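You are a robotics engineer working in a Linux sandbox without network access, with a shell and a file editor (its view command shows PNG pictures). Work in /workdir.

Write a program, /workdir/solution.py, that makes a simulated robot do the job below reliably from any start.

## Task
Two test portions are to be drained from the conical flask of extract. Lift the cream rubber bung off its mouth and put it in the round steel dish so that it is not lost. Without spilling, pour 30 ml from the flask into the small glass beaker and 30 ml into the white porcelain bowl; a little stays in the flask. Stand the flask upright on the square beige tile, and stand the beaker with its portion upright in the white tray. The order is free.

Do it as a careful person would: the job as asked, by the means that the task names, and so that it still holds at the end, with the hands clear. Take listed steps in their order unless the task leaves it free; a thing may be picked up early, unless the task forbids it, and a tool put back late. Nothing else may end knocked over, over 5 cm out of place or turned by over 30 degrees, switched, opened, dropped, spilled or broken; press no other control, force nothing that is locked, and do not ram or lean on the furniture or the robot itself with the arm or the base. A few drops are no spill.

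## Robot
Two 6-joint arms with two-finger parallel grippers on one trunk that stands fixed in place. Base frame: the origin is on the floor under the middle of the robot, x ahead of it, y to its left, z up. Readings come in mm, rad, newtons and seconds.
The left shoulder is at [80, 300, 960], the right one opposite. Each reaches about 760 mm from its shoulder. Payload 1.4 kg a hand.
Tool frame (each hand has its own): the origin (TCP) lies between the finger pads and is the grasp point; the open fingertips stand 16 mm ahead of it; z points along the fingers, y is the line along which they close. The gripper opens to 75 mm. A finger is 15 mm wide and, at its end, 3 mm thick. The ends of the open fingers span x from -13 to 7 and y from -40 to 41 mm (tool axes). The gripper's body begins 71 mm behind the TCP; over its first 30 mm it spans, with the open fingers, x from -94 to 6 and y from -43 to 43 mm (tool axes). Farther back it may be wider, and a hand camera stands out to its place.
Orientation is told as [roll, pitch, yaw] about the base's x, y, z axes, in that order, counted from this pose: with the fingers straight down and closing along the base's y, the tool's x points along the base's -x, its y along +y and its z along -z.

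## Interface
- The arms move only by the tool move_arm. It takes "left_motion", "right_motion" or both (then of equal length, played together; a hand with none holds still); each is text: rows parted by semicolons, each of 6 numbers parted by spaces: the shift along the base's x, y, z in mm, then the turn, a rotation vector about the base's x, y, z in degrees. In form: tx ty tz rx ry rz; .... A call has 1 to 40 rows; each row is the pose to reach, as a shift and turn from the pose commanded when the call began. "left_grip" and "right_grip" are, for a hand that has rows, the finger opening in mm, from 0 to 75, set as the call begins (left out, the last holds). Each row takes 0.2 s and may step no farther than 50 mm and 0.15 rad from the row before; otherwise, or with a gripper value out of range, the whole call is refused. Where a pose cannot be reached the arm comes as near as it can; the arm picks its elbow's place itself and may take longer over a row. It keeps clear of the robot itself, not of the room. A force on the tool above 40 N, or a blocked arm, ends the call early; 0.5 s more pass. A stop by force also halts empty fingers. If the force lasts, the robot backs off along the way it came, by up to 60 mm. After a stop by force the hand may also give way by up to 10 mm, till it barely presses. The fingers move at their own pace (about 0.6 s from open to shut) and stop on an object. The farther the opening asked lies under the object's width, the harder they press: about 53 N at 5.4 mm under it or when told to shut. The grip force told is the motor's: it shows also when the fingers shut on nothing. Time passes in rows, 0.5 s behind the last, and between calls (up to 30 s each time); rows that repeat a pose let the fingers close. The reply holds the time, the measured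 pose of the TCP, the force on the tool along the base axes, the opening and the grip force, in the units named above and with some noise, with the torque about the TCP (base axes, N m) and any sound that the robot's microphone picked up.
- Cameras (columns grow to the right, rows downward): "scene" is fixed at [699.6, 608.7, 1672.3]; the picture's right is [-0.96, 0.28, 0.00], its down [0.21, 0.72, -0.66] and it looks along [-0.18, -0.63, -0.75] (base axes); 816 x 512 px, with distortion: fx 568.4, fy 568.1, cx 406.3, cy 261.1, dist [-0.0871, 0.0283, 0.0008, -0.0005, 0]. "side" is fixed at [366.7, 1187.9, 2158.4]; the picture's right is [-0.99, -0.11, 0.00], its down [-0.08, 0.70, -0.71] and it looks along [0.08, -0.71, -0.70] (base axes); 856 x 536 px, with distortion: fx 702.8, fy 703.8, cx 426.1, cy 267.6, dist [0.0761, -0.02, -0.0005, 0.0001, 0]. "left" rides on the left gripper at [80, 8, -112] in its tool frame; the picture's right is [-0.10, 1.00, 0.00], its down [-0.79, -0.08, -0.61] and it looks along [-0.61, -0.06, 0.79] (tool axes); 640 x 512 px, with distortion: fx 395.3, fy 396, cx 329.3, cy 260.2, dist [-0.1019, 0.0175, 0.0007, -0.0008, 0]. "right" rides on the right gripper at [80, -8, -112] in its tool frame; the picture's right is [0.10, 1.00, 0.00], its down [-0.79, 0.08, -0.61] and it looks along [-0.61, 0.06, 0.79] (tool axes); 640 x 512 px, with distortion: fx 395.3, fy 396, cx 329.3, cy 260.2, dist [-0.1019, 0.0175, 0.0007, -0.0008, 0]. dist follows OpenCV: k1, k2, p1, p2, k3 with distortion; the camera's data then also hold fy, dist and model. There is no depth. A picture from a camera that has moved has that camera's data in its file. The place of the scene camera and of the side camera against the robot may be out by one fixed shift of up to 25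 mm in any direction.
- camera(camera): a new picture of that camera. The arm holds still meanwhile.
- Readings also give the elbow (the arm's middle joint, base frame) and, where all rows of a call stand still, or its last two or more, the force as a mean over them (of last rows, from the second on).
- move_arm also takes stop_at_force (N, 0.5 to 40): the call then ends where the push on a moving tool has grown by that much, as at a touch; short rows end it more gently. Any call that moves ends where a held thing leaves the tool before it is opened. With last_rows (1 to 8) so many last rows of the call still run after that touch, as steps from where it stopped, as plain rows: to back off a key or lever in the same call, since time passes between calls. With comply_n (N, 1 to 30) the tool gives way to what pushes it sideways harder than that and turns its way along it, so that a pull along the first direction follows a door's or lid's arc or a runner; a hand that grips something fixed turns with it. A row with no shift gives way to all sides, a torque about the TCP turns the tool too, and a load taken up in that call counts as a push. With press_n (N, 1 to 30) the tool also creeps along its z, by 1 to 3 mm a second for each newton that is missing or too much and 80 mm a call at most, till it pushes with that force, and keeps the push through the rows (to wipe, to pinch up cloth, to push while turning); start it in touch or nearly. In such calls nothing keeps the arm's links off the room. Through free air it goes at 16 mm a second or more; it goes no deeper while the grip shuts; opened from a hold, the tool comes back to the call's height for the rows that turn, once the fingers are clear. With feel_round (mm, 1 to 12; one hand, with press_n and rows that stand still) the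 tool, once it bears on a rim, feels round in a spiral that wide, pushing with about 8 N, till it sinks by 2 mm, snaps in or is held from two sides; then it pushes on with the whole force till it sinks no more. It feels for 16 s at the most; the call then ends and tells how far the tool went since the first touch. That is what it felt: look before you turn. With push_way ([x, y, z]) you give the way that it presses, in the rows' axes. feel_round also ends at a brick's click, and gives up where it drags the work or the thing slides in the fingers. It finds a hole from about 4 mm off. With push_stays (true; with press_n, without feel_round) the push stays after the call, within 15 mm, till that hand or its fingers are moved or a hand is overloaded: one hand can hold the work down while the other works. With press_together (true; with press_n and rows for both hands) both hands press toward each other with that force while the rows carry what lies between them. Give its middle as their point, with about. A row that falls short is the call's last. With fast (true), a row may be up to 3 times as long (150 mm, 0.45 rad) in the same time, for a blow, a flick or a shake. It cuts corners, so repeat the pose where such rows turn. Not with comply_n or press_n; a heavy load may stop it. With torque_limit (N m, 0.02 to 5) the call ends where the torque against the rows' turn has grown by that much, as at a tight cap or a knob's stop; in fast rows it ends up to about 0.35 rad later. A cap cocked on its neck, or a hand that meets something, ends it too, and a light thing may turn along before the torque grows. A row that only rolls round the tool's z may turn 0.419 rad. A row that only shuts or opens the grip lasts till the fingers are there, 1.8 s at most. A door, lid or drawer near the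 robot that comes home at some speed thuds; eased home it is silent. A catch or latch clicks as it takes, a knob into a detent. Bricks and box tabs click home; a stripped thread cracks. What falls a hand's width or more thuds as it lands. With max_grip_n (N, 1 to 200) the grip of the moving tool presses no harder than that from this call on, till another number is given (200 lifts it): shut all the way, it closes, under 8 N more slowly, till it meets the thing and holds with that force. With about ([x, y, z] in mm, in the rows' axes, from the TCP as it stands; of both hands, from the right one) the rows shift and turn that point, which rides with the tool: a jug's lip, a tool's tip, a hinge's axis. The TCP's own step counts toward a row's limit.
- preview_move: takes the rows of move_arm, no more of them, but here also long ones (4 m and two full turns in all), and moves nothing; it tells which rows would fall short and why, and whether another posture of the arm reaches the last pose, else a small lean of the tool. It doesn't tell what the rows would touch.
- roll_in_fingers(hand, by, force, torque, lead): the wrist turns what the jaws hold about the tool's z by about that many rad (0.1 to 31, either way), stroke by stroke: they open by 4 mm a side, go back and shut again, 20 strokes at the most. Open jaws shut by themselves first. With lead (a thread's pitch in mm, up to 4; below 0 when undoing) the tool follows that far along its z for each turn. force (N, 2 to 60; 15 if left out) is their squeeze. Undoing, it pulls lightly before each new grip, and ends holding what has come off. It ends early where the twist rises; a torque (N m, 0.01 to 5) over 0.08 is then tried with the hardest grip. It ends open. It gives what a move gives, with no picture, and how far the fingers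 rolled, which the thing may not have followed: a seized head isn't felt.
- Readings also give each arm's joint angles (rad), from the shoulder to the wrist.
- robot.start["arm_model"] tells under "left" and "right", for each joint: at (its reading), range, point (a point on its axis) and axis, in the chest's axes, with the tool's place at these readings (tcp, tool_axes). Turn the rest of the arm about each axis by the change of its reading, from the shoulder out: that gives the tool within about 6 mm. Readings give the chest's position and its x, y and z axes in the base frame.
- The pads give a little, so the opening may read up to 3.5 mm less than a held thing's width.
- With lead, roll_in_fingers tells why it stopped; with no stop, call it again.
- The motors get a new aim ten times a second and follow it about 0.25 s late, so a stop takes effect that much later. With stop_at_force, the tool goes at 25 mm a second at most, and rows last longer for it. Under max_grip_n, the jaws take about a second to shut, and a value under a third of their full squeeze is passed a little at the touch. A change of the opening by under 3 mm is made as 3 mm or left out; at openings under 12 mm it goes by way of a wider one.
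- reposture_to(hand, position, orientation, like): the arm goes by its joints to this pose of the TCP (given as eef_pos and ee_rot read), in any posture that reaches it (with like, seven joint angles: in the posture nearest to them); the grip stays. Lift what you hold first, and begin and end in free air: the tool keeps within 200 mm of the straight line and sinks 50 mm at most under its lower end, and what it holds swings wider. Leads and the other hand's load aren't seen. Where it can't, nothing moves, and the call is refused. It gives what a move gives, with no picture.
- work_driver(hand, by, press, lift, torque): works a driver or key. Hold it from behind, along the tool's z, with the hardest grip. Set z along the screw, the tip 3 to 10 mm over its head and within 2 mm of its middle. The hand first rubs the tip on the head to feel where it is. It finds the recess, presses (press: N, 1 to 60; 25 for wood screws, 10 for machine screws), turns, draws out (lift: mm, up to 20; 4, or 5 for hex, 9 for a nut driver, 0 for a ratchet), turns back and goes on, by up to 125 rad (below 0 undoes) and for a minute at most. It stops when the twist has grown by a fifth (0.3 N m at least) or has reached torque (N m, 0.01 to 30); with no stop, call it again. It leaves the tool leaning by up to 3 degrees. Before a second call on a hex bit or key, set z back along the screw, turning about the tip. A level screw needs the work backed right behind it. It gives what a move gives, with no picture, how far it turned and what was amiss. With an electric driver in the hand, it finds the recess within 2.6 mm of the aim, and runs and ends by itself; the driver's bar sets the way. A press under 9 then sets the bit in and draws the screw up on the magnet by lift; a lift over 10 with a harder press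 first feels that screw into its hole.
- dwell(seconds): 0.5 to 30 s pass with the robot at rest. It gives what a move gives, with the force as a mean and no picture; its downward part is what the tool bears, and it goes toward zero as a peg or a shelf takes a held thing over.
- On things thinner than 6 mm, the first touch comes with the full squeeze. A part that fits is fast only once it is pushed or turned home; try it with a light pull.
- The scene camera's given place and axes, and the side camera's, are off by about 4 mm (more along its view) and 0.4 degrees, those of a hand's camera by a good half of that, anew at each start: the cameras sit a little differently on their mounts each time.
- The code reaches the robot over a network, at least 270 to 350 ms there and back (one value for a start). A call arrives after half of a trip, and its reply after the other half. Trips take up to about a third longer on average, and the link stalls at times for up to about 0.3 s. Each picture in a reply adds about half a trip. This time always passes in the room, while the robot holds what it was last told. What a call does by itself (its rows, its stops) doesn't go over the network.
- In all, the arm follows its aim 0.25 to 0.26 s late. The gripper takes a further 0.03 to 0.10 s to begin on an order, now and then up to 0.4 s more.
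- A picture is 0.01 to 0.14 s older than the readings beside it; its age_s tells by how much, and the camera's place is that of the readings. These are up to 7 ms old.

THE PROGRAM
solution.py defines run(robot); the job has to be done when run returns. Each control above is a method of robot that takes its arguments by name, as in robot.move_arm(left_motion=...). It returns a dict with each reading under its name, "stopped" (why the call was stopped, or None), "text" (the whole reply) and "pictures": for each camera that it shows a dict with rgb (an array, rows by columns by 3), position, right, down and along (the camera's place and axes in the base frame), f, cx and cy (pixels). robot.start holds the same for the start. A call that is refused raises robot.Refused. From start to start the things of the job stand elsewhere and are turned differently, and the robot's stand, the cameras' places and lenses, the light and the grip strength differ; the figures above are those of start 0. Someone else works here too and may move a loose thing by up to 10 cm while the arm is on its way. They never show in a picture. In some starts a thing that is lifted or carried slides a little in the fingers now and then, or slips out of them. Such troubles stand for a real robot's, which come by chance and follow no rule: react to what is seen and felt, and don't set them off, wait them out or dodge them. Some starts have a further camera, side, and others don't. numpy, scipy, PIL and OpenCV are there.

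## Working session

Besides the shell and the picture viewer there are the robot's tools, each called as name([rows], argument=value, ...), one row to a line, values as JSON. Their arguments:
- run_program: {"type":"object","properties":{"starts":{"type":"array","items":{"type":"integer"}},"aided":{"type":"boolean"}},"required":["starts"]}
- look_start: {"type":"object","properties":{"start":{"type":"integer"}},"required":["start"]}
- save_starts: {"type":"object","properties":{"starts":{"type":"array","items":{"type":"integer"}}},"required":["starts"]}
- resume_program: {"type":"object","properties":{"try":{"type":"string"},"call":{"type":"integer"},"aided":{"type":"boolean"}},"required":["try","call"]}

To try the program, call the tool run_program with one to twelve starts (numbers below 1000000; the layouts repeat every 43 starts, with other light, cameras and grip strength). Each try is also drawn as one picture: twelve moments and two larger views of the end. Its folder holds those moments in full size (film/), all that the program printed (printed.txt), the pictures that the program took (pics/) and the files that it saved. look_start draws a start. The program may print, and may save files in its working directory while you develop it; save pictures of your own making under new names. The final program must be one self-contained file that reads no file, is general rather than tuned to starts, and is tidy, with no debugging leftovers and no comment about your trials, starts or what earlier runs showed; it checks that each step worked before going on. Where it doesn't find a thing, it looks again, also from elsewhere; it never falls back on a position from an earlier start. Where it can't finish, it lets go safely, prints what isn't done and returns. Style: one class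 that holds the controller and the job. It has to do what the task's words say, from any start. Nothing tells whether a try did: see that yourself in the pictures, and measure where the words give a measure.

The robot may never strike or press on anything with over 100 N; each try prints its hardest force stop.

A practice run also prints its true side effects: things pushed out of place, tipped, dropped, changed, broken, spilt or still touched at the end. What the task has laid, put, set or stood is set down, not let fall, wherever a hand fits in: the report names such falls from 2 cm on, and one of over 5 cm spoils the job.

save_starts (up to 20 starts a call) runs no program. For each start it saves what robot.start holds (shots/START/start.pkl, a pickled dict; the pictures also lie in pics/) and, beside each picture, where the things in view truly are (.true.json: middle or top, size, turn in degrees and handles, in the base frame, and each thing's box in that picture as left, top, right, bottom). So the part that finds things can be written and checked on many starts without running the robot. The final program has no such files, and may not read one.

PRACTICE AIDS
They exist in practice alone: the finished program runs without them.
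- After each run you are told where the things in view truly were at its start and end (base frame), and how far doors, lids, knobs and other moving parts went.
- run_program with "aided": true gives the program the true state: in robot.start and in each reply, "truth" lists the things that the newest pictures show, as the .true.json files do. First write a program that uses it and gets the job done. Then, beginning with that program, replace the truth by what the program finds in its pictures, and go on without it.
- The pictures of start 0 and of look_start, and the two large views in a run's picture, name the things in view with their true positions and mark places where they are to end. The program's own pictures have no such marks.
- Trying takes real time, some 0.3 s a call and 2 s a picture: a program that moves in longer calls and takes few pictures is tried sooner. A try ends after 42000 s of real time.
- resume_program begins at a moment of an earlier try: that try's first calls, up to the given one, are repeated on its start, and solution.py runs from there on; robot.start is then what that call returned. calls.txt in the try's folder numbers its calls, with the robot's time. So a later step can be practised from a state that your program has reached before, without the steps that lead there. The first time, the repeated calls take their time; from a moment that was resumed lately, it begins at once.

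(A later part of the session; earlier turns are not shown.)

```bash
cd /workdir; mkdir -p tools view; cat > tools/list.py <<'E'
import json,glob,pickle,os,sys
import numpy as np
names=['rubber bung','steel weighing dish','conical flask','small beaker','evaporating dish','cooling tile','enamel tray']
for s in sorted(int(x) for x in os.listdir('shots')):
    th={}
    for f in glob.glob(f'shots/{s}/pics/*.true.json'):
        for t in json.load(open(f))['things']: th[t['name']]=t
    d=pickle.load(open(f'shots/{s}/start.pkl','rb'))
    print(s, list(d['pictures']), d['pictures']['scene']['position'], d['pictures']['scene']['rgb'].shape, d['chest position'], d['left_eef_pos'])
    for n in names:
        t=th.get(n)
        if t: print('    ',n,t['centre'],t['size'],t['yaw'],t['foot_top_z'])
        else: print('    ',n,None)
    print('    other',[ (n,th[n]['centre']) for n in th if n not in names])
E
python3 tools/list.py | head -190
```

```text
0 ['scene', 'right', 'left', 'side'] [ 699.6  608.7 1672.3] (512, 816, 3) [-0.0, -0.2, 960.0] [398.2, 298.8, 885.1]
     rubber bung [719.0, -63.0, 939.0] [38.0, 38.0, 26.0] -20.0 [926.0, 952.0]
     steel weighing dish [492.0, -269.0, 805.0] [83.0, 85.0, 34.0] 89.0 [788.0, 822.0]
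     conical flask [720.0, -63.0, 857.0] [81.0, 83.0, 138.0] -20.0 [788.0, 926.0]
     small beaker [580.0, 75.0, 824.0] [56.0, 53.0, 72.0] -83.0 [788.0, 860.0]
     evaporating dish [509.0, -52.0, 805.0] [84.0, 84.0, 33.0] -70.0 [788.0, 821.0]
     cooling tile [693.0, -253.0, 794.0] [150.0, 150.0, 12.0] -158.0 [788.0, 800.0]
     enamel tray [714.0, 233.0, 799.0] [260.0, 180.0, 22.0] -174.0 [788.0, 810.0]
    other [('moisture analyser power switch', [676.0, 390.0, 833.0]), ('moisture analyser stop key', [697.0, 395.0, 865.0]), ('moisture analyser start key', [720.0, 395.0, 865.0]), ('weighing left drawer', [625.0, 327.0, 576.0])]
1 ['scene', 'right', 'left', 'side'] [ 634.6  776.7 1424.3] (512, 816, 3) [0.1, 0.1, 960.1] [396.4, 302.4, 884.8]
     rubber bung [696.0, -9.0, 939.0] [38.0, 38.0, 26.0] -161.0 [926.0, 952.0]
     steel weighing dish [490.0, -151.0, 805.0] [83.0, 85.0, 34.0] -63.0 [788.0, 822.0]
     conical flask [695.0, -9.0, 857.0] [81.0, 83.0, 138.0] -161.0 [788.0, 926.0]
     small beaker [518.0, 63.0, 824.0] [56.0, 53.0, 72.0] -81.0 [788.0, 860.0]
     evaporating dish [510.0, -30.0, 805.0] [84.0, 84.0, 33.0] 0.0 [788.0, 821.0]
     cooling tile [691.0, -166.0, 794.0] [150.0, 150.0, 12.0] -173.0 [788.0, 800.0]
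     enamel tray [688.0, 215.0, 799.0] [260.0, 180.0, 22.0] 178.0 [788.0, 810.0]
    other [('moisture analyser power switch', [676.0, 390.0, 833.0]), ('moisture analyser stop key', [697.0, 395.0, 865.0]), ('moisture analyser start key', [720.0, 395.0, 865.0]), ('weighing left drawer', [625.0, 327.0, 576.0]), ('weighing right drawer', [625.0, -68.0, 576.0])]
2 ['scene', 'right', 'left', 'side'] [ 743.2  706.  1534.2] (512, 816, 3) [0.0, -0.1, 960.1] [396.9, 298.2, 884.4]
     rubber bung [699.0, 114.0, 939.0] [38.0, 38.0, 26.0] 168.0 [926.0, 952.0]
     steel weighing dish [492.0, -170.0, 805.0] [83.0, 85.0, 34.0] 42.0 [788.0, 822.0]
     conical flask [698.0, 114.0, 857.0] [81.0, 83.0, 138.0] 168.0 [788.0, 926.0]
     small beaker [486.0, 116.0, 824.0] [56.0, 53.0, 72.0] 93.0 [788.0, 860.0]
     evaporating dish [565.0, -10.0, 805.0] [84.0, 84.0, 33.0] -26.0 [788.0, 821.0]
     cooling tile [695.0, -202.0, 794.0] [150.0, 150.0, 12.0] -76.0 [788.0, 800.0]
     enamel tray [650.0, 270.0, 799.0] [260.0, 180.0, 22.0] 0.0 [788.0, 810.0]
    other [('moisture analyser stop key', [697.0, 445.0, 865.0]), ('moisture analyser start key', [720.0, 445.0, 865.0]), ('weighing left drawer', [625.0, 377.0, 576.0])]
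3 ['scene', 'right', 'left', 'side'] [ 136.8  632.4 1976.7] (512, 816, 3) [0.2, -0.0, 960.0] [397.9, 299.3, 885.3]
     rubber bung [682.0, -27.0, 939.0] [38.0, 38.0, 26.0] 79.0 [926.0, 952.0]
     steel weighing dish [504.0, -148.0, 805.0] [83.0, 85.0, 34.0] -171.0 [788.0, 822.0]
     conical flask [682.0, -26.0, 857.0] [81.0, 83.0, 138.0] 79.0 [788.0, 926.0]
     small beaker [634.0, 81.0, 824.0] [56.0, 53.0, 72.0] -107.0 [788.0, 860.0]
     evaporating dish [493.0, 4.0, 805.0] [84.0, 84.0, 33.0] 69.0 [788.0, 821.0]
     cooling tile [691.0, -172.0, 794.0] [150.0, 150.0, 12.0] 6.0 [788.0, 800.0]
     enamel tray [650.0, 220.0, 799.0] [260.0, 180.0, 22.0] 0.0 [788.0, 810.0]
    other [('moisture analyser power switch', [676.0, 390.0, 833.0]), ('moisture analyser stop key', [697.0, 395.0, 865.0]), ('moisture analyser start key', [720.0, 395.0, 865.0]), ('weighing left drawer', [625.0, 327.0, 576.0]), ('weighing right drawer', [625.0, -68.0, 576.0])]
4 ['scene', 'right', 'left', 'side'] [ 591.1  585.7 1620. ] (512, 816, 3) [0.1, 0.2, 960.0] [397.0, 297.0, 884.8]
     rubber bung [666.0, -67.0, 939.0] [38.0, 38.0, 26.0] 3.0 [926.0, 952.0]
     steel weighing dish [536.0, -323.0, 805.0] [83.0, 85.0, 34.0] -40.0 [788.0, 822.0]
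     conical flask [667.0, -67.0, 857.0] [81.0, 83.0, 138.0] 3.0 [788.0, 926.0]
     small beaker [520.0, 9.0, 824.0] [56.0, 53.0, 72.0] -1.0 [788.0, 860.0]
     evaporating dish [502.0, -114.0, 805.0] [84.0, 84.0, 33.0] -102.0 [788.0, 821.0]
     cooling tile [694.0, -246.0, 794.0] [150.0, 150.0, 12.0] 178.0 [788.0, 800.0]
     enamel tray [726.0, 135.0, 799.0] [260.0, 180.0, 22.0] 87.0 [788.0, 810.0]
    other [('moisture analyser power switch', [676.0, 340.0, 833.0]), ('moisture analyser stop key', [697.0, 345.0, 865.0]), ('moisture analyser start key', [720.0, 345.0, 865.0]), ('weighing left drawer', [625.0, 277.0, 576.0]), ('weighing right drawer', [625.0, -118.0, 576.0])]
5 ['scene', 'right', 'left', 'side'] [ 772.  1002.3 1775.1] (512, 816, 3) [-0.1, -0.0, 960.0] [395.7, 299.8, 887.9]
     rubber bung [721.0, 31.0, 939.0] [38.0, 38.0, 26.0] 97.0 [926.0, 952.0]
     steel weighing dish [557.0, -89.0, 805.0] [83.0, 85.0, 34.0] -82.0 [788.0, 822.0]
     conical flask [721.0, 32.0, 857.0] [81.0, 83.0, 138.0] 97.0 [788.0, 926.0]
     small beaker [658.0, 121.0, 824.0] [56.0, 53.0, 72.0] 10.0 [788.0, 860.0]
     evaporating dish [532.0, 24.0, 805.0] [84.0, 84.0, 33.0] -175.0 [788.0, 821.0]
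     cooling tile [729.0, -187.0, 794.0] [150.0, 150.0, 12.0] 156.0 [788.0, 800.0]
     enamel tray [709.0, 286.0, 799.0] [260.0, 180.0, 22.0] -177.0 [788.0, 810.0]
    other [('moisture analyser power switch', [726.0, 440.0, 833.0]), ('moisture analyser stop key', [747.0, 445.0, 865.0]), ('moisture analyser start key', [770.0, 445.0, 865.0]), ('weighing left drawer', [675.0, 377.0, 576.0])]
6 ['scene', 'right', 'left', 'side'] [ 228.5  701.4 1988.7] (512, 816, 3) [0.0, 0.0, 959.8] [397.2, 298.3, 884.2]
     rubber bung [713.0, -12.0, 939.0] [38.0, 38.0, 26.0] 95.0 [926.0, 952.0]
     steel weighing dish [531.0, -231.0, 805.0] [83.0, 85.0, 34.0] -150.0 [788.0, 822.0]
     conical flask [713.0, -11.0, 857.0] [81.0, 83.0, 138.0] 95.0 [788.0, 926.0]
     small beaker [605.0, 61.0, 824.0] [56.0, 53.0, 72.0] -150.0 [788.0, 860.0]
     evaporating dish [571.0, -68.0, 805.0] [84.0, 84.0, 33.0] -175.0 [788.0, 821.0]
     cooling tile [740.0, -266.0, 794.0] [150.0, 150.0, 12.0] -91.0 [788.0, 800.0]
     enamel tray [732.0, 232.0, 799.0] [260.0, 180.0, 22.0] 6.0 [788.0, 810.0]
    other [('moisture analyser power switch', [726.0, 390.0, 833.0]), ('moisture analyser stop key', [747.0, 395.0, 865.0]), ('moisture analyser start key', [770.0, 395.0, 865.0]), ('weighing left drawer', [675.0, 327.0, 576.0])]
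7 ['scene', 'right', 'left', 'side'] [ 388.6  609.6 1562. ] (512, 816, 3) [0.0, 0.2, 959.9] [397.5, 299.6, 885.8]
     rubber bung [679.0, 13.0, 939.0] [38.0, 38.0, 26.0] -109.0 [926.0, 952.0]
     steel weighing dish [547.0, -198.0, 805.0] [83.0, 85.0, 34.0] 41.0 [788.0, 822.0]
     conical flask [679.0, 12.0, 857.0] [81.0, 83.0, 138.0] -109.0 [788.0, 926.0]
     small beaker [567.0, 63.0, 824.0] [56.0, 53.0, 72.0] 24.0 [788.0, 860.0]
     evaporating dish [565.0, -69.0, 805.0] [84.0, 84.0, 33.0] 10.0 [788.0, 821.0]
     cooling tile [722.0, -248.0, 794.0] [150.0, 150.0, 12.0] -5.0 [788.0, 800.0]
     enamel tray [597.0, 218.0, 799.0] [260.0, 180.0, 22.0] 173.0 [788.0, 810.0]
    other [('moisture analyser power switch', [726.0, 390.0, 833.0]), ('moisture analyser stop key', [747.0, 395.0, 865.0]), ('moisture analyser start key', [770.0, 395.0, 865.0]), ('weighing left drawer', [675.0, 327.0, 576.0])]
8 ['scene', 'right', 'left', 'side'] [ 548.4  602.6 1571.4] (512, 816, 3) [-0.1, -0.1, 960.0] [397.2, 303.0, 884.5]
     rubber bung [693.0, -17.0, 939.0] [38.0, 38.0, 26.0] -59.0 [926.0, 952.0]
     steel weighing dish [536.0, -263.0, 805.0] [83.0, 85.0, 34.0] -4.0 [788.0, 822.0]
     conical flask [694.0, -18.0, 857.0] [81.0, 83.0, 138.0] -59.0 [788.0, 926.0]
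     small beaker [531.0, 22.0, 824.0] [56.0, 53.0, 72.0] -76.0 [788.0, 860.0]
     evaporating dish [497.0, -85.0, 805.0] [84.0, 84.0, 33.0] -134.0 [788.0, 821.0]
     cooling tile [676.0, -309.0, 794.0] [150.0, 150.0, 12.0] -4.0 [788.0, 800.0]
     enamel tray [650.0, 170.0, 799.0] [260.0, 180.0, 22.0] 0.0 [788.0, 810.0]
    other [('moisture analyser power switch', [676.0, 340.0, 833.0]), ('moisture analyser stop key', [697.0, 345.0, 865.0]), ('moisture analyser start key', [720.0, 345.0, 865.0]), ('weighing left drawer', [625.0, 277.0, 576.0]), ('weighing right drawer', [625.0, -118.0, 576.0])]
9 ['scene', 'right', 'left', 'side'] [ 632.8  925.2 1803.9] (512, 816, 3) [-0.1, -0.0, 960.0] [396.6, 301.6, 884.5]
     rubber bung [698.0, 53.0, 939.0] [38.0, 38.0, 26.0] -168.0 [926.0, 952.0]
     steel weighing dish [481.0, -177.0, 805.0] [83.0, 85.0, 34.0] 0.0 [788.0, 822.0]
     conical flask [697.0, 53.0, 857.0] [81.0, 83.0, 138.0] -168.0 [788.0, 926.0]
     small beaker [500.0, 82.0, 824.0] [56.0, 53.0, 72.0] 159.0 [788.0, 860.0]
     evaporating dish [483.0, -51.0, 805.0] [84.0, 84.0, 33.0] 142.0 [788.0, 821.0]
     cooling tile [655.0, -112.0, 794.0] [150.0, 150.0, 12.0] -76.0 [788.0, 800.0]
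     enamel tray [637.0, 225.0, 799.0] [260.0, 180.0, 22.0] 180.0 [788.0, 810.0]
    other [('moisture analyser power switch', [676.0, 390.0, 833.0]), ('moisture analyser stop key', [697.0, 395.0, 865.0]), ('moisture analyser start key', [720.0, 395.0, 865.0]), ('weighing left drawer', [625.0, 327.0, 576.0]), ('field soil clod', [581.0, 700.0, 801.0]), ('moisture tin', [580.0, 700.0, 802.0]), ('weighing right drawer', [625.0, -68.0, 576.0])]
10 ['scene', 'right', 'left', 'side'] [ 117.9  681.8 1987.3] (512, 816, 3) [-0.2, 0.2, 960.1] [397.6, 299.2, 885.6]
     rubber bung [719.0, -12.0, 939.0] [38.0, 38.0, 26.0] 121.0 [926.0, 952.0]
     steel weighing dish [495.0, -141.0, 805.0] [83.0, 85.0, 34.0] 29.0 [788.0, 822.0]
     conical flask [718.0, -11.0, 857.0] [81.0, 83.0, 138.0] 121.0 [788.0, 926.0]
     small beaker [490.0, 69.0, 824.0] [56.0, 53.0, 72.0] -93.0 [788.0, 860.0]
     evaporating dish [510.0, -30.0, 805.0] [84.0, 84.0, 33.0] 0.0 [788.0, 821.0]
     cooling tile [672.0, -194.0, 794.0] [150.0, 150.0, 12.0] 173.0 [788.0, 800.0]
     enamel tray [558.0, 302.0, 799.0] [260.0, 180.0, 22.0] 99.0 [788.0, 810.0]
    other [('moisture analyser power switch', [676.0, 390.0, 833.0]), ('moisture analyser stop key', [697.0, 395.0, 865.0]), ('moisture analyser start key', [720.0, 395.0, 865.0]), ('weighing left drawer', [625.0, 327.0, 576.0]), ('weighing right drawer', [625.0, -68.0, 576.0])]
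11 ['scene', 'right', 'left', 'side'] [ 736.4  966.6 1724.4] (512, 816, 3) [-0.1, 0.1, 960.1] [397.4, 299.0, 884.7]
     rubber bung [724.0, 56.0, 939.0] [38.0, 38.0, 26.0] 6.0 [926.0, 952.0]
     steel weighing dish [515.0, -192.0, 805.0] [83.0, 85.0, 34.0] -162.0 [788.0, 822.0]
     conical flask [725.0, 56.0, 857.0] [81.0, 83.0, 138.0] 6.0 [788.0, 926.0]
     small beaker [493.0, 67.0, 824.0] [56.0, 53.0, 72.0] -75.0 [788.0, 860.0]
     evaporating dish [495.0, -70.0, 805.0] [84.0, 84.0, 33.0] -168.0 [788.0, 821.0]
     cooling tile [690.0, -167.0, 794.0] [150.0, 150.0, 12.0] -175.0 [788.0, 800.0]
     enamel tray [650.0, 220.0, 799.0] [260.0, 180.0, 22.0] 0.0 [788.0, 810.0]
    other [('moisture analyser power switch', [676.0, 390.0, 833.0]), ('moisture analyser stop key', [697.0, 395.0, 865.0]), ('moisture analyser start key', [720.0, 395.0, 865.0]), ('weighing left drawer', [625.0, 327.0, 576.0]), ('field soil clod', [581.0, 700.0, 801.0]), ('moisture tin', [580.0, 700.0, 802.0]), ('weighing right drawer', [625.0, -68.0, 576.0])]
12 ['scene', 'right', 'left', 'side'] [ 726.5  725.1 1484.9] (512, 816, 3) [0.0, -0.0, 959.9] [398.1, 300.1, 884.9]
     rubber bung [753.0, 42.0, 939.0] [38.0, 38.0, 26.0] -83.0 [926.0, 952.0]
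     steel weighing dish [486.0, -157.0, 805.0] [83.0, 85.0, 34.0] 15.0 [788.0, 822.0]
     conical flask [753.0, 41.0, 857.0] [81.0, 83.0, 138.0] -83.0 [788.0, 926.0]
     small beaker [612.0, 87.0, 824.0] [56.0, 53.0, 72.0] 3.0 [788.0, 860.0]
     evaporating dish [580.0, -1.0, 805.0] [84.0, 84.0, 33.0] -5.0 [788.0, 821.0]
     cooling tile [686.0, -214.0, 794.0] [150.0, 150.0, 12.0] 148.0 [788.0, 800.0]
     enamel tray [565.0, 278.0, 799.0] [260.0, 180.0, 22.0] -91.0 [788.0, 810.0]
    other [('moisture analyser power switch', [676.0, 390.0, 833.0]), ('moisture analyser stop key', [697.0, 395.0, 865.0]), ('moisture analyser start key', [720.0, 395.0, 865.0]), ('weighing left drawer', [625.0, 327.0, 576.0]), ('moisture tin', [580.0, 700.0, 802.0]), ('weighing right drawer', [625.0, -68.0, 576.0])]
13 ['scene', 'right', 'left', 'side'] [ 785.3  739.4 1496.2] (512, 816, 3) [0.0, 0.1, 960.0] [399.5, 299.0, 885.6]
     rubber bung [773.0, 12.0, 939.0] [38.0, 38.0, 26.0] 105.0 [926.0, 952.0]
     steel weighing dish [532.0, -193.0, 805.0] [83.0, 85.0, 34.0] -42.0 [788.0, 822.0]
     conical flask [773.0, 13.0, 857.0] [81.0, 83.0, 138.0] 105.0 [788.0, 926.0]
     small beaker [558.0, 114.0, 824.0] [56.0, 53.0, 72.0] 1.0 [788.0, 860.0]
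     evaporating dish [639.0, 31.0, 805.0] [84.0, 84.0, 33.0] 89.0 [788.0, 821.0]
     cooling tile [717.0, -139.0, 794.0] [150.0, 150.0, 12.0] 171.0 [788.0, 800.0]
     enamel tray [700.0, 270.0, 799.0] [260.0, 180.0, 22.0] 0.0 [788.0, 810.0]
    other [('moisture analyser power switch', [726.0, 440.0, 833.0]), ('moisture analyser stop key', [747.0, 445.0, 865.0]), ('moisture analyser start key', [770.0, 445.0, 865.0]), ('weighing left drawer', [675.0, 377.0, 576.0])]
14 ['scene', 'right', 'left', 'side'] [ 526.  1089.9 1619.2] (512, 816, 3) [0.1, 0.0, 959.9] [397.3, 301.2, 885.5]
     rubber bung [690.0, 24.0, 939.0] [38.0, 38.0, 26.0] -64.0 [926.0, 952.0]
     steel weighing dish [566.0, -187.0, 805.0] [83.0, 85.0, 34.0] -18.0 [788.0, 822.0]
     conical flask [691.0, 23.0, 857.0] [81.0, 83.0, 138.0] -64.0 [788.0, 926.0]
     small beaker [558.0, 113.0, 824.0] [56.0, 53.0, 72.0] -129.0 [788.0, 860.0]
     evaporating dish [552.0, 2.0, 805.0] [84.0, 84.0, 33.0] -114.0 [788.0, 821.0]
     cooling tile [755.0, -153.0, 794.0] [150.0, 150.0, 12.0] 133.0 [788.0, 800.0]
     enamel tray [700.0, 270.0, 799.0] [260.0, 180.0, 22.0] 0.0 [788.0, 810.0]
    other [('moisture analyser power switch', [726.0, 440.0, 833.0]), ('moisture analyser stop key', [747.0, 445.0, 865.0]), ('moisture analyser start key', [770.0, 445.0, 865.0]), ('weighing left drawer', [675.0, 377.0, 576.0])]
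15 ['scene', 'right', 'left', 'side'] [ 653.6 -558.3 1659.9] (512, 816, 3) [0.0, -0.1, 960.1] [397.1, 299.5, 885.8]
     rubber bung [690.0, 70.0, 939.0] [38.0, 38.0, 26.0] -40.0 [926.0, 952.0]
     steel weighing dish [481.0, -187.0, 805.0] [83.0, 85.0, 34.0] 154.0 [788.0, 822.0]
     conical flask [691.0, 69.0, 857.0] [81.0, 83.0, 138.0] -40.0 [788.0, 926.0]
     small beaker [540.0, 133.0, 824.0] [56.0, 53.0, 72.0] 97.0 [788.0, 860.0]
     evaporating dish [496.0, 11.0, 805.0] [84.0, 84.0, 33.0] -68.0 [788.0, 821.0]
     cooling tile [668.0, -137.0, 794.0] [150.0, 150.0, 12.0] -142.0 [788.0, 800.0]
     enamel tray [650.0, 270.0, 799.0] [260.0, 180.0, 22.0] 0.0 [788.0, 810.0]
    other [('moisture analyser power switch', [676.0, 440.0, 833.0]), ('moisture analyser stop key', [697.0, 445.0, 865.0]), ('moisture analyser start key', [720.0, 445.0, 865.0]), ('weighing left drawer', [625.0, 377.0, 576.0])]
16 ['scene', 'right', 'left', 'side'] [ 101.4  613.1 2022.3] (512, 816, 3) [0.1, 0.0, 960.1] [397.6, 300.9, 885.3]
     rubber bung [776.0, 0.0, 939.0] [38.0, 38.0, 26.0] -171.0 [926.0, 952.0]
     steel weighing dish [532.0, -105.0, 805.0] [83.0, 85.0, 34.0] -1.0 [788.0, 822.0]
     conical flask [775.0, 0.0, 857.0] [81.0, 83.0, 138.0] -171.0 [788.0, 926.0]
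     small beaker [680.0, 69.0, 824.0] [56.0, 53.0, 72.0] 8.0 [788.0, 860.0]
     evaporating dish [545.0, 19.0, 805.0] [84.0, 84.0, 33.0] -45.0 [788.0, 821.0]
     cooling tile [712.0, -205.0, 794.0] [150.0, 150.0, 12.0] -132.0 [788.0, 800.0]
     enamel tray [725.0, 275.0, 799.0] [260.0, 180.0, 22.0] 6.0 [788.0, 810.0]
    other [('moisture analyser power switch', [726.0, 440.0, 833.0]), ('moisture analyser stop key', [747.0, 445.0, 865.0]), ('moisture analyser start key', [770.0, 445.0, 865.0]), ('weighing left drawer', [675.0, 377.0, 576.0])]
17 ['scene', 'right', 'left', 'side'] [ 706.2  635.9 1552.1] (512, 816, 3) [0.1, 0.0, 960.1] [398.7, 297.7, 889.0]
     rubber bung [667.0, -42.0, 939.0] [38.0, 38.0, 26.0] 75.0 [926.0, 952.0]
     steel weighing dish [511.0, -282.0, 805.0] [83.0, 85.0, 34.0] -122.0 [788.0, 822.0]
     conical flask [667.0, -41.0, 857.0] [81.0, 83.0, 138.0] 75.0 [788.0, 926.0]
     small beaker [482.0, 47.0, 824.0] [56.0, 53.0, 72.0] 50.0 [788.0, 860.0]
     evaporating dish [548.0, -146.0, 805.0] [84.0, 84.0, 33.0] -21.0 [788.0, 821.0]
     cooling tile [726.0, -278.0, 794.0] [150.0, 150.0, 12.0] 105.0 [788.0, 800.0]
     enamel tray [675.0, 180.0, 799.0] [260.0, 180.0, 22.0] -2.0 [788.0, 810.0]
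    other [('moisture analyser power switch', [676.0, 340.0, 833.0]), ('moisture analyser stop key', [697.0, 345.0, 865.0]), ('moisture analyser start key', [720.0, 345.0, 865.0]), ('weighing left drawer', [625.0, 277.0, 576.0]), ('field soil clod', [581.0, 650.0, 801.0]), ('moisture tin', [580.0, 650.0, 802.0]), ('weighing right drawer', [625.0, -118.0, 576.0])]
18 ['scene', 'right', 'left', 'side'] [ 754.1 -565.2 1648.2] (512, 816, 3) [-0.1, -0.0, 959.9] [397.4, 300.6, 884.5]
     rubber bung [676.0, 32.0, 939.0] [38.0, 38.0, 26.0] -30.0 [926.0, 952.0]
     steel weighing dish [503.0, -188.0, 805.0] [83.0, 85.0, 34.0] -99.0 [788.0, 822.0]
     conical flask [677.0, 31.0, 857.0] [81.0, 83.0, 138.0] -30.0 [788.0, 926.0]
     small beaker [555.0, 165.0, 824.0] [56.0, 53.0, 72.0] -180.0 [788.0, 860.0]
     evaporating dish [531.0, 29.0, 805.0] [84.0, 84.0, 33.0] -20.0 [788.0, 821.0]
     cooling tile [711.0, -129.0, 794.0] [150.0, 150.0, 12.0] -79.0 [788.0, 800.0]
     enamel tray [728.0, 240.0, 799.0] [260.0, 180.0, 22.0] -87.0 [788.0, 810.0]
    other [('moisture analyser power switch', [676.0, 440.0, 833.0]), ('moisture analyser stop key', [697.0, 445.0, 865.0]), ('moisture analyser start key', [720.0, 445.0, 865.0]), ('weighing left drawer', [625.0, 377.0, 576.0])]
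19 ['scene', 'right', 'left', 'side'] [ 643.4  669.1 1545.9] (512, 816, 3) [0.1, -0.0, 960.1] [396.7, 299.8, 885.0]
     rubber bung [607.0, 8.0, 939.0] [38.0, 38.0, 26.0] -8.0 [926.0, 952.0]
     steel weighing dish [491.0, -231.0, 805.0] [83.0, 85.0, 34.0] 160.0 [788.0, 822.0]
     conical flask [608.0, 8.0, 857.0] [81.0, 83.0, 138.0] -8.0 [788.0, 926.0]
     small beaker [486.0, 33.0, 824.0] [56.0, 53.0, 72.0] -159.0 [788.0, 860.0]
     evaporating dish [497.0, -67.0, 805.0] [84.0, 84.0, 33.0] -92.0 [788.0, 821.0]
     cooling tile [662.0, -247.0, 794.0] [150.0, 150.0, 12.0] 169.0 [788.0, 800.0]
     enamel tray [682.0, 177.0, 799.0] [260.0, 180.0, 22.0] -174.0 [788.0, 810.0]
    other [('moisture analyser power switch', [676.0, 340.0, 833.0]), ('moisture analyser stop key', [697.0, 345.0, 865.0]), ('moisture analyser start key', [720.0, 345.0, 865.0]), ('weighing left drawer', [625.0, 277.0, 576.0]), ('field soil clod', [581.0, 650.0, 801.0]), ('moisture tin', [580.0, 650.0, 802.0]), ('weighing right drawer', [625.0, -118.0, 576.0])]
20 ['scene', 'right', 'left', 'side'] [ 667.1  713.3 1457.3] (512, 816, 3) [-0.0, 0.1, 959.9] [397.0, 300.2, 885.6]
     rubber bung [715.0, -6.0, 939.0] [38.0, 38.0, 26.0] -82.0 [926.0, 952.0]
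     steel weighing dish [506.0, -185.0, 805.0] [83.0, 85.0, 34.0] -150.0 [788.0, 822.0]
     conical flask [715.0, -7.0, 857.0] [81.0, 83.0, 138.0] -81.0 [788.0, 926.0]
     small beaker [601.0, 56.0, 824.0] [56.0, 53.0, 72.0] -129.0 [788.0, 860.0]
     evaporating dish [485.0, -27.0, 805.0] [84.0, 84.0, 33.0] -90.0 [788.0, 821.0]
     cooling tile [683.0, -168.0, 794.0] [150.0, 150.0, 12.0] -152.0 [788.0, 800.0]
     enamel tray [596.0, 235.0, 799.0] [260.0, 180.0, 22.0] -178.0 [788.0, 810.0]
    other [('moisture analyser power switch', [676.0, 390.0, 833.0]), ('moisture analyser stop key', [697.0, 395.0, 865.0]), ('moisture analyser start key', [720.0, 395.0, 865.0]), ('weighing left drawer', [625.0, 327.0, 576.0]), ('field soil clod', [581.0, 700.0, 801.0]), ('weighing right drawer', [625.0, -68.0, 576.0]), ('moisture tin', [580.0, 700.0, 802.0])]
21 ['scene', 'right', 'left', 'side'] [ 560.6 -648.6 1642.8] (512, 816, 3) [-0.1, -0.1, 960.0] [397.0, 300.1, 885.7]Traceback (most recent call last):
  File "/workdir/tools/list.py", line 12, in <module>
    if t: print('    ',n,t['centre'],t['size'],t['yaw'],t['foot_top_z'])
          ~~~~~^^^^^^^^^^^^^^^^^^^^^^^^^^^^^^^^^^^^^^^^^^^^^^^^^^^^^^^^^
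BrokenPipeError: [Errno 32] Broken pipe
```

```bash
cd /workdir; cat > tools/mont.py <<'E'
import sys,cv2,numpy as np
def montage(files,out,cols=2,scale=1.0,labels=None):
    ims=[cv2.imread(f) if isinstance(f,str) else f for f in files]
    ims=[cv2.resize(i,None,fx=scale,fy=scale,interpolation=cv2.INTER_AREA if scale<1 else cv2.INTER_CUBIC) for i in ims]
    h=max(i.shape[0] for i in ims); w=max(i.shape[1] for i in ims)
    rows=(len(ims)+cols-1)//cols
    M=np.zeros((rows*h,cols*w,3),np.uint8)
    for k,i in enumerate(ims):
        i=i.copy()
        lab=labels[k] if labels else (files[k][-32:] if isinstance(files[k],str) else str(k))
        cv2.putText(i,lab,(3,12),0,0.42,(0,255,255),1)
        M[k//cols*h:k//cols*h+i.shape[0],k%cols*w:k%cols*w+i.shape[1]]=i
    cv2.imwrite(out,M)
if __name__=='__main__':
    montage(sys.argv[4:],sys.argv[1],int(sys.argv[2]),float(sys.argv[3]))
E
python3 tools/mont.py view/m1.png 2 1 shots/{1,2,3,4,5,15}/pics/000_scene.png
python3 tools/mont.py view/m2.png 2 1 shots/{1,2,3,4,5,15}/pics/000_side.png
python3 - <<'E'
import json,glob,pickle,os,sys
import numpy as np
names=['rubber bung','steel weighing dish','conical flask','small beaker','evaporating dish','cooling tile','enamel tray']
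A={n:[] for n in names}
for s in sorted(int(x) for x in os.listdir('shots')):
    th={}
    for f in glob.glob(f'shots/{s}/pics/*.true.json'):
        for t in json.load(open(f))['things']: th[t['name']]=t
    d=pickle.load(open(f'shots/{s}/start.pkl','rb'))
    print(s,len(d['pictures']),d['pictures']['scene']['position'].round(),d['pictures']['side']['position'].round(),*[tuple(int(v) for v in th[n]['centre'][:2]) for n in names[1:]],th['enamel tray']['yaw'],th['cooling tile']['foot_top_z'])
    for n in names: A[n].append(th[n]['centre'])
for n in names: print(n,np.min(A[n],0),np.max(A[n],0))
E
```

```text
0 4 [ 700.  609. 1672.] [ 367. 1188. 2158.] (492, -269) (720, -63) (580, 75) (509, -52) (693, -253) (714, 233) -174.0 [788.0, 800.0]
1 4 [ 635.  777. 1424.] [ 725. 1429. 1783.] (490, -151) (695, -9) (518, 63) (510, -30) (691, -166) (688, 215) 178.0 [788.0, 800.0]
2 4 [ 743.  706. 1534.] [1032. -431. 1562.] (492, -170) (698, 114) (486, 116) (565, -10) (695, -202) (650, 270) 0.0 [788.0, 800.0]
3 4 [ 137.  632. 1977.] [ 209. -417. 1697.] (504, -148) (682, -26) (634, 81) (493, 4) (691, -172) (650, 220) 0.0 [788.0, 800.0]
4 4 [ 591.  586. 1620.] [ 645. 1316. 1902.] (536, -323) (667, -67) (520, 9) (502, -114) (694, -246) (726, 135) 87.0 [788.0, 800.0]
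5 4 [ 772. 1002. 1775.] [ 168. -562. 2016.] (557, -89) (721, 32) (658, 121) (532, 24) (729, -187) (709, 286) -177.0 [788.0, 800.0]
6 4 [ 228.  701. 1989.] [ 782.  599. 1654.] (531, -231) (713, -11) (605, 61) (571, -68) (740, -266) (732, 232) 6.0 [788.0, 800.0]
7 4 [ 389.  610. 1562.] [ 709. -618. 1561.] (547, -198) (679, 12) (567, 63) (565, -69) (722, -248) (597, 218) 173.0 [788.0, 800.0]
8 4 [ 548.  603. 1571.] [ 564. 1163. 2070.] (536, -263) (694, -18) (531, 22) (497, -85) (676, -309) (650, 170) 0.0 [788.0, 800.0]
9 4 [ 633.  925. 1804.] [ 661. -634. 1575.] (481, -177) (697, 53) (500, 82) (483, -51) (655, -112) (637, 225) 180.0 [788.0, 800.0]
10 4 [ 118.  682. 1987.] [ 640.  675. 1619.] (495, -141) (718, -11) (490, 69) (510, -30) (672, -194) (558, 302) 99.0 [788.0, 800.0]
11 4 [ 736.  967. 1724.] [ 621. -662. 1558.] (515, -192) (725, 56) (493, 67) (495, -70) (690, -167) (650, 220) 0.0 [788.0, 800.0]
12 4 [ 726.  725. 1485.] [  33.  963. 2232.] (486, -157) (753, 41) (612, 87) (580, -1) (686, -214) (565, 278) -91.0 [788.0, 800.0]
13 4 [ 785.  739. 1496.] [ 851. -552. 1612.] (532, -193) (773, 13) (558, 114) (639, 31) (717, -139) (700, 270) 0.0 [788.0, 800.0]
14 4 [ 526. 1090. 1619.] [ 415. -450. 1720.] (566, -187) (691, 23) (558, 113) (552, 2) (755, -153) (700, 270) 0.0 [788.0, 800.0]
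15 4 [ 654. -558. 1660.] [ 618.  774. 1486.] (481, -187) (691, 69) (540, 133) (496, 11) (668, -137) (650, 270) 0.0 [788.0, 800.0]
16 4 [ 101.  613. 2022.] [ 284. -501. 1686.] (532, -105) (775, 0) (680, 69) (545, 19) (712, -205) (725, 275) 6.0 [788.0, 800.0]
17 4 [ 706.  636. 1552.] [ 894. -673. 1997.] (511, -282) (667, -41) (482, 47) (548, -146) (726, -278) (675, 180) -2.0 [788.0, 800.0]
18 4 [ 754. -565. 1648.] [ 569.  672. 1649.] (503, -188) (677, 31) (555, 165) (531, 29) (711, -129) (728, 240) -87.0 [788.0, 800.0]
19 4 [ 643.  669. 1546.] [ 922. -569. 1569.] (491, -231) (608, 8) (486, 33) (497, -67) (662, -247) (682, 177) -174.0 [788.0, 800.0]
20 4 [ 667.  713. 1457.] [ 866. 1666. 2248.] (506, -185) (715, -7) (601, 56) (485, -27) (683, -168) (596, 235) -178.0 [788.0, 800.0]
21 4 [ 561. -649. 1643.] [ 791.  559. 1642.] (531, -265) (699, -63) (550, -5) (547, -138) (728, -269) (700, 220) 0.0 [788.0, 800.0]
22 4 [ 498.  602. 1610.] [ 516. -838. 1860.] (498, -250) (663, 33) (491, 66) (500, -35) (674, -207) (599, 219) -2.0 [788.0, 800.0]
23 4 [ 610. -654. 1538.] [ 790.  736. 1484.] (554, -173) (758, 57) (625, 115) (554, 11) (706, -123) (651, 275) 174.0 [788.0, 800.0]
24 4 [ 512.  682. 1547.] [1003. -468. 1547.] (482, -178) (709, 60) (595, 80) (493, -34) (715, -195) (650, 220) 0.0 [788.0, 800.0]
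25 4 [ 526. -455. 1707.] [ 655.  754. 1476.] (538, -151) (805, 105) (693, 122) (552, 32) (792, -206) (640, 279) -176.0 [788.0, 800.0]
26 4 [ 602.  815. 1907.] [ 720. -635. 1584.] (486, -198) (766, -26) (649, 52) (530, -4) (669, -245) (650, 220) 0.0 [788.0, 800.0]
27 4 [ 214. -497. 1682.] [ 946. -657. 1956.] (475, -328) (645, -74) (506, 11) (492, -85) (644, -233) (650, 170) 0.0 [788.0, 800.0]
28 4 [ 674.  754. 1425.] [ 701. -530. 1709.] (540, -184) (736, 30) (548, 49) (552, -57) (741, -237) (700, 220) 0.0 [788.0, 800.0]
29 4 [ 578.  638. 1662.] [ 597. -570. 1729.] (543, -272) (713, -82) (525, 63) (526, -56) (698, -247) (748, 173) 135.0 [788.0, 800.0]
30 4 [ 608.  665. 1593.] [ 674. 1200. 2115.] (505, -260) (761, -4) (552, 59) (480, -57) (677, -178) (528, 277) -81.0 [788.0, 800.0]
31 4 [ 439. -464. 1779.] [ 727.  918. 1466.] (515, -14) (733, 136) (482, 289) (480, 179) (707, -41) (738, 390) 2.0 [788.0, 800.0]
32 4 [ 659.  681. 1538.] [ 338. -760. 1467.] (476, -298) (713, 59) (581, 81) (519, -76) (684, -203) (650, 220) 0.0 [788.0, 800.0]
33 4 [ 369. 1050. 2202.] [ 688.  666. 1508.] (487, -239) (748, 13) (511, 94) (507, -90) (669, -242) (568, 242) -177.0 [788.0, 800.0]
34 4 [ 670. -530. 1616.] [ 181.  500. 1726.] (486, -158) (706, 56) (514, 124) (489, -25) (626, -184) (556, 338) -80.0 [788.0, 800.0]
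35 4 [ 191.  431. 1698.] [ 563. 1121. 1602.] (535, -204) (751, 52) (646, 106) (623, -14) (727, -180) (595, 298) 94.0 [788.0, 800.0]
36 4 [ 712. -636. 1552.] [ 619.  942. 1774.] (484, -161) (660, 33) (511, 71) (485, -39) (706, -152) (650, 220) 0.0 [788.0, 800.0]
37 4 [ 805. -625. 1576.] [ 498.  694. 1508.] (482, -278) (652, -52) (509, -32) (486, -141) (707, -243) (728, 136) 90.0 [788.0, 800.0]
38 4 [ 472.  724. 1537.] [ 418. 1315. 1996.] (538, -98) (731, 96) (589, 126) (570, 19) (687, -148) (650, 270) 0.0 [788.0, 800.0]
39 4 [ 448.  522. 1747.] [ 965. -667. 2000.] (477, -195) (695, 24) (512, 82) (492, -54) (706, -229) (718, 214) -172.0 [788.0, 800.0]
rubber bung [607. -81. 939.] [806. 137. 939.]
steel weighing dish [ 475. -328.  805.] [566. -14. 805.]
conical flask [608. -82. 857.] [805. 136. 857.]
small beaker [482. -32. 824.] [693. 289. 824.]
evaporating dish [ 480. -146.  805.] [639. 179. 805.]
cooling tile [ 626. -309.  794.] [792. -41. 794.]
enamel tray [528. 135. 799.] [748. 390. 799.]
```

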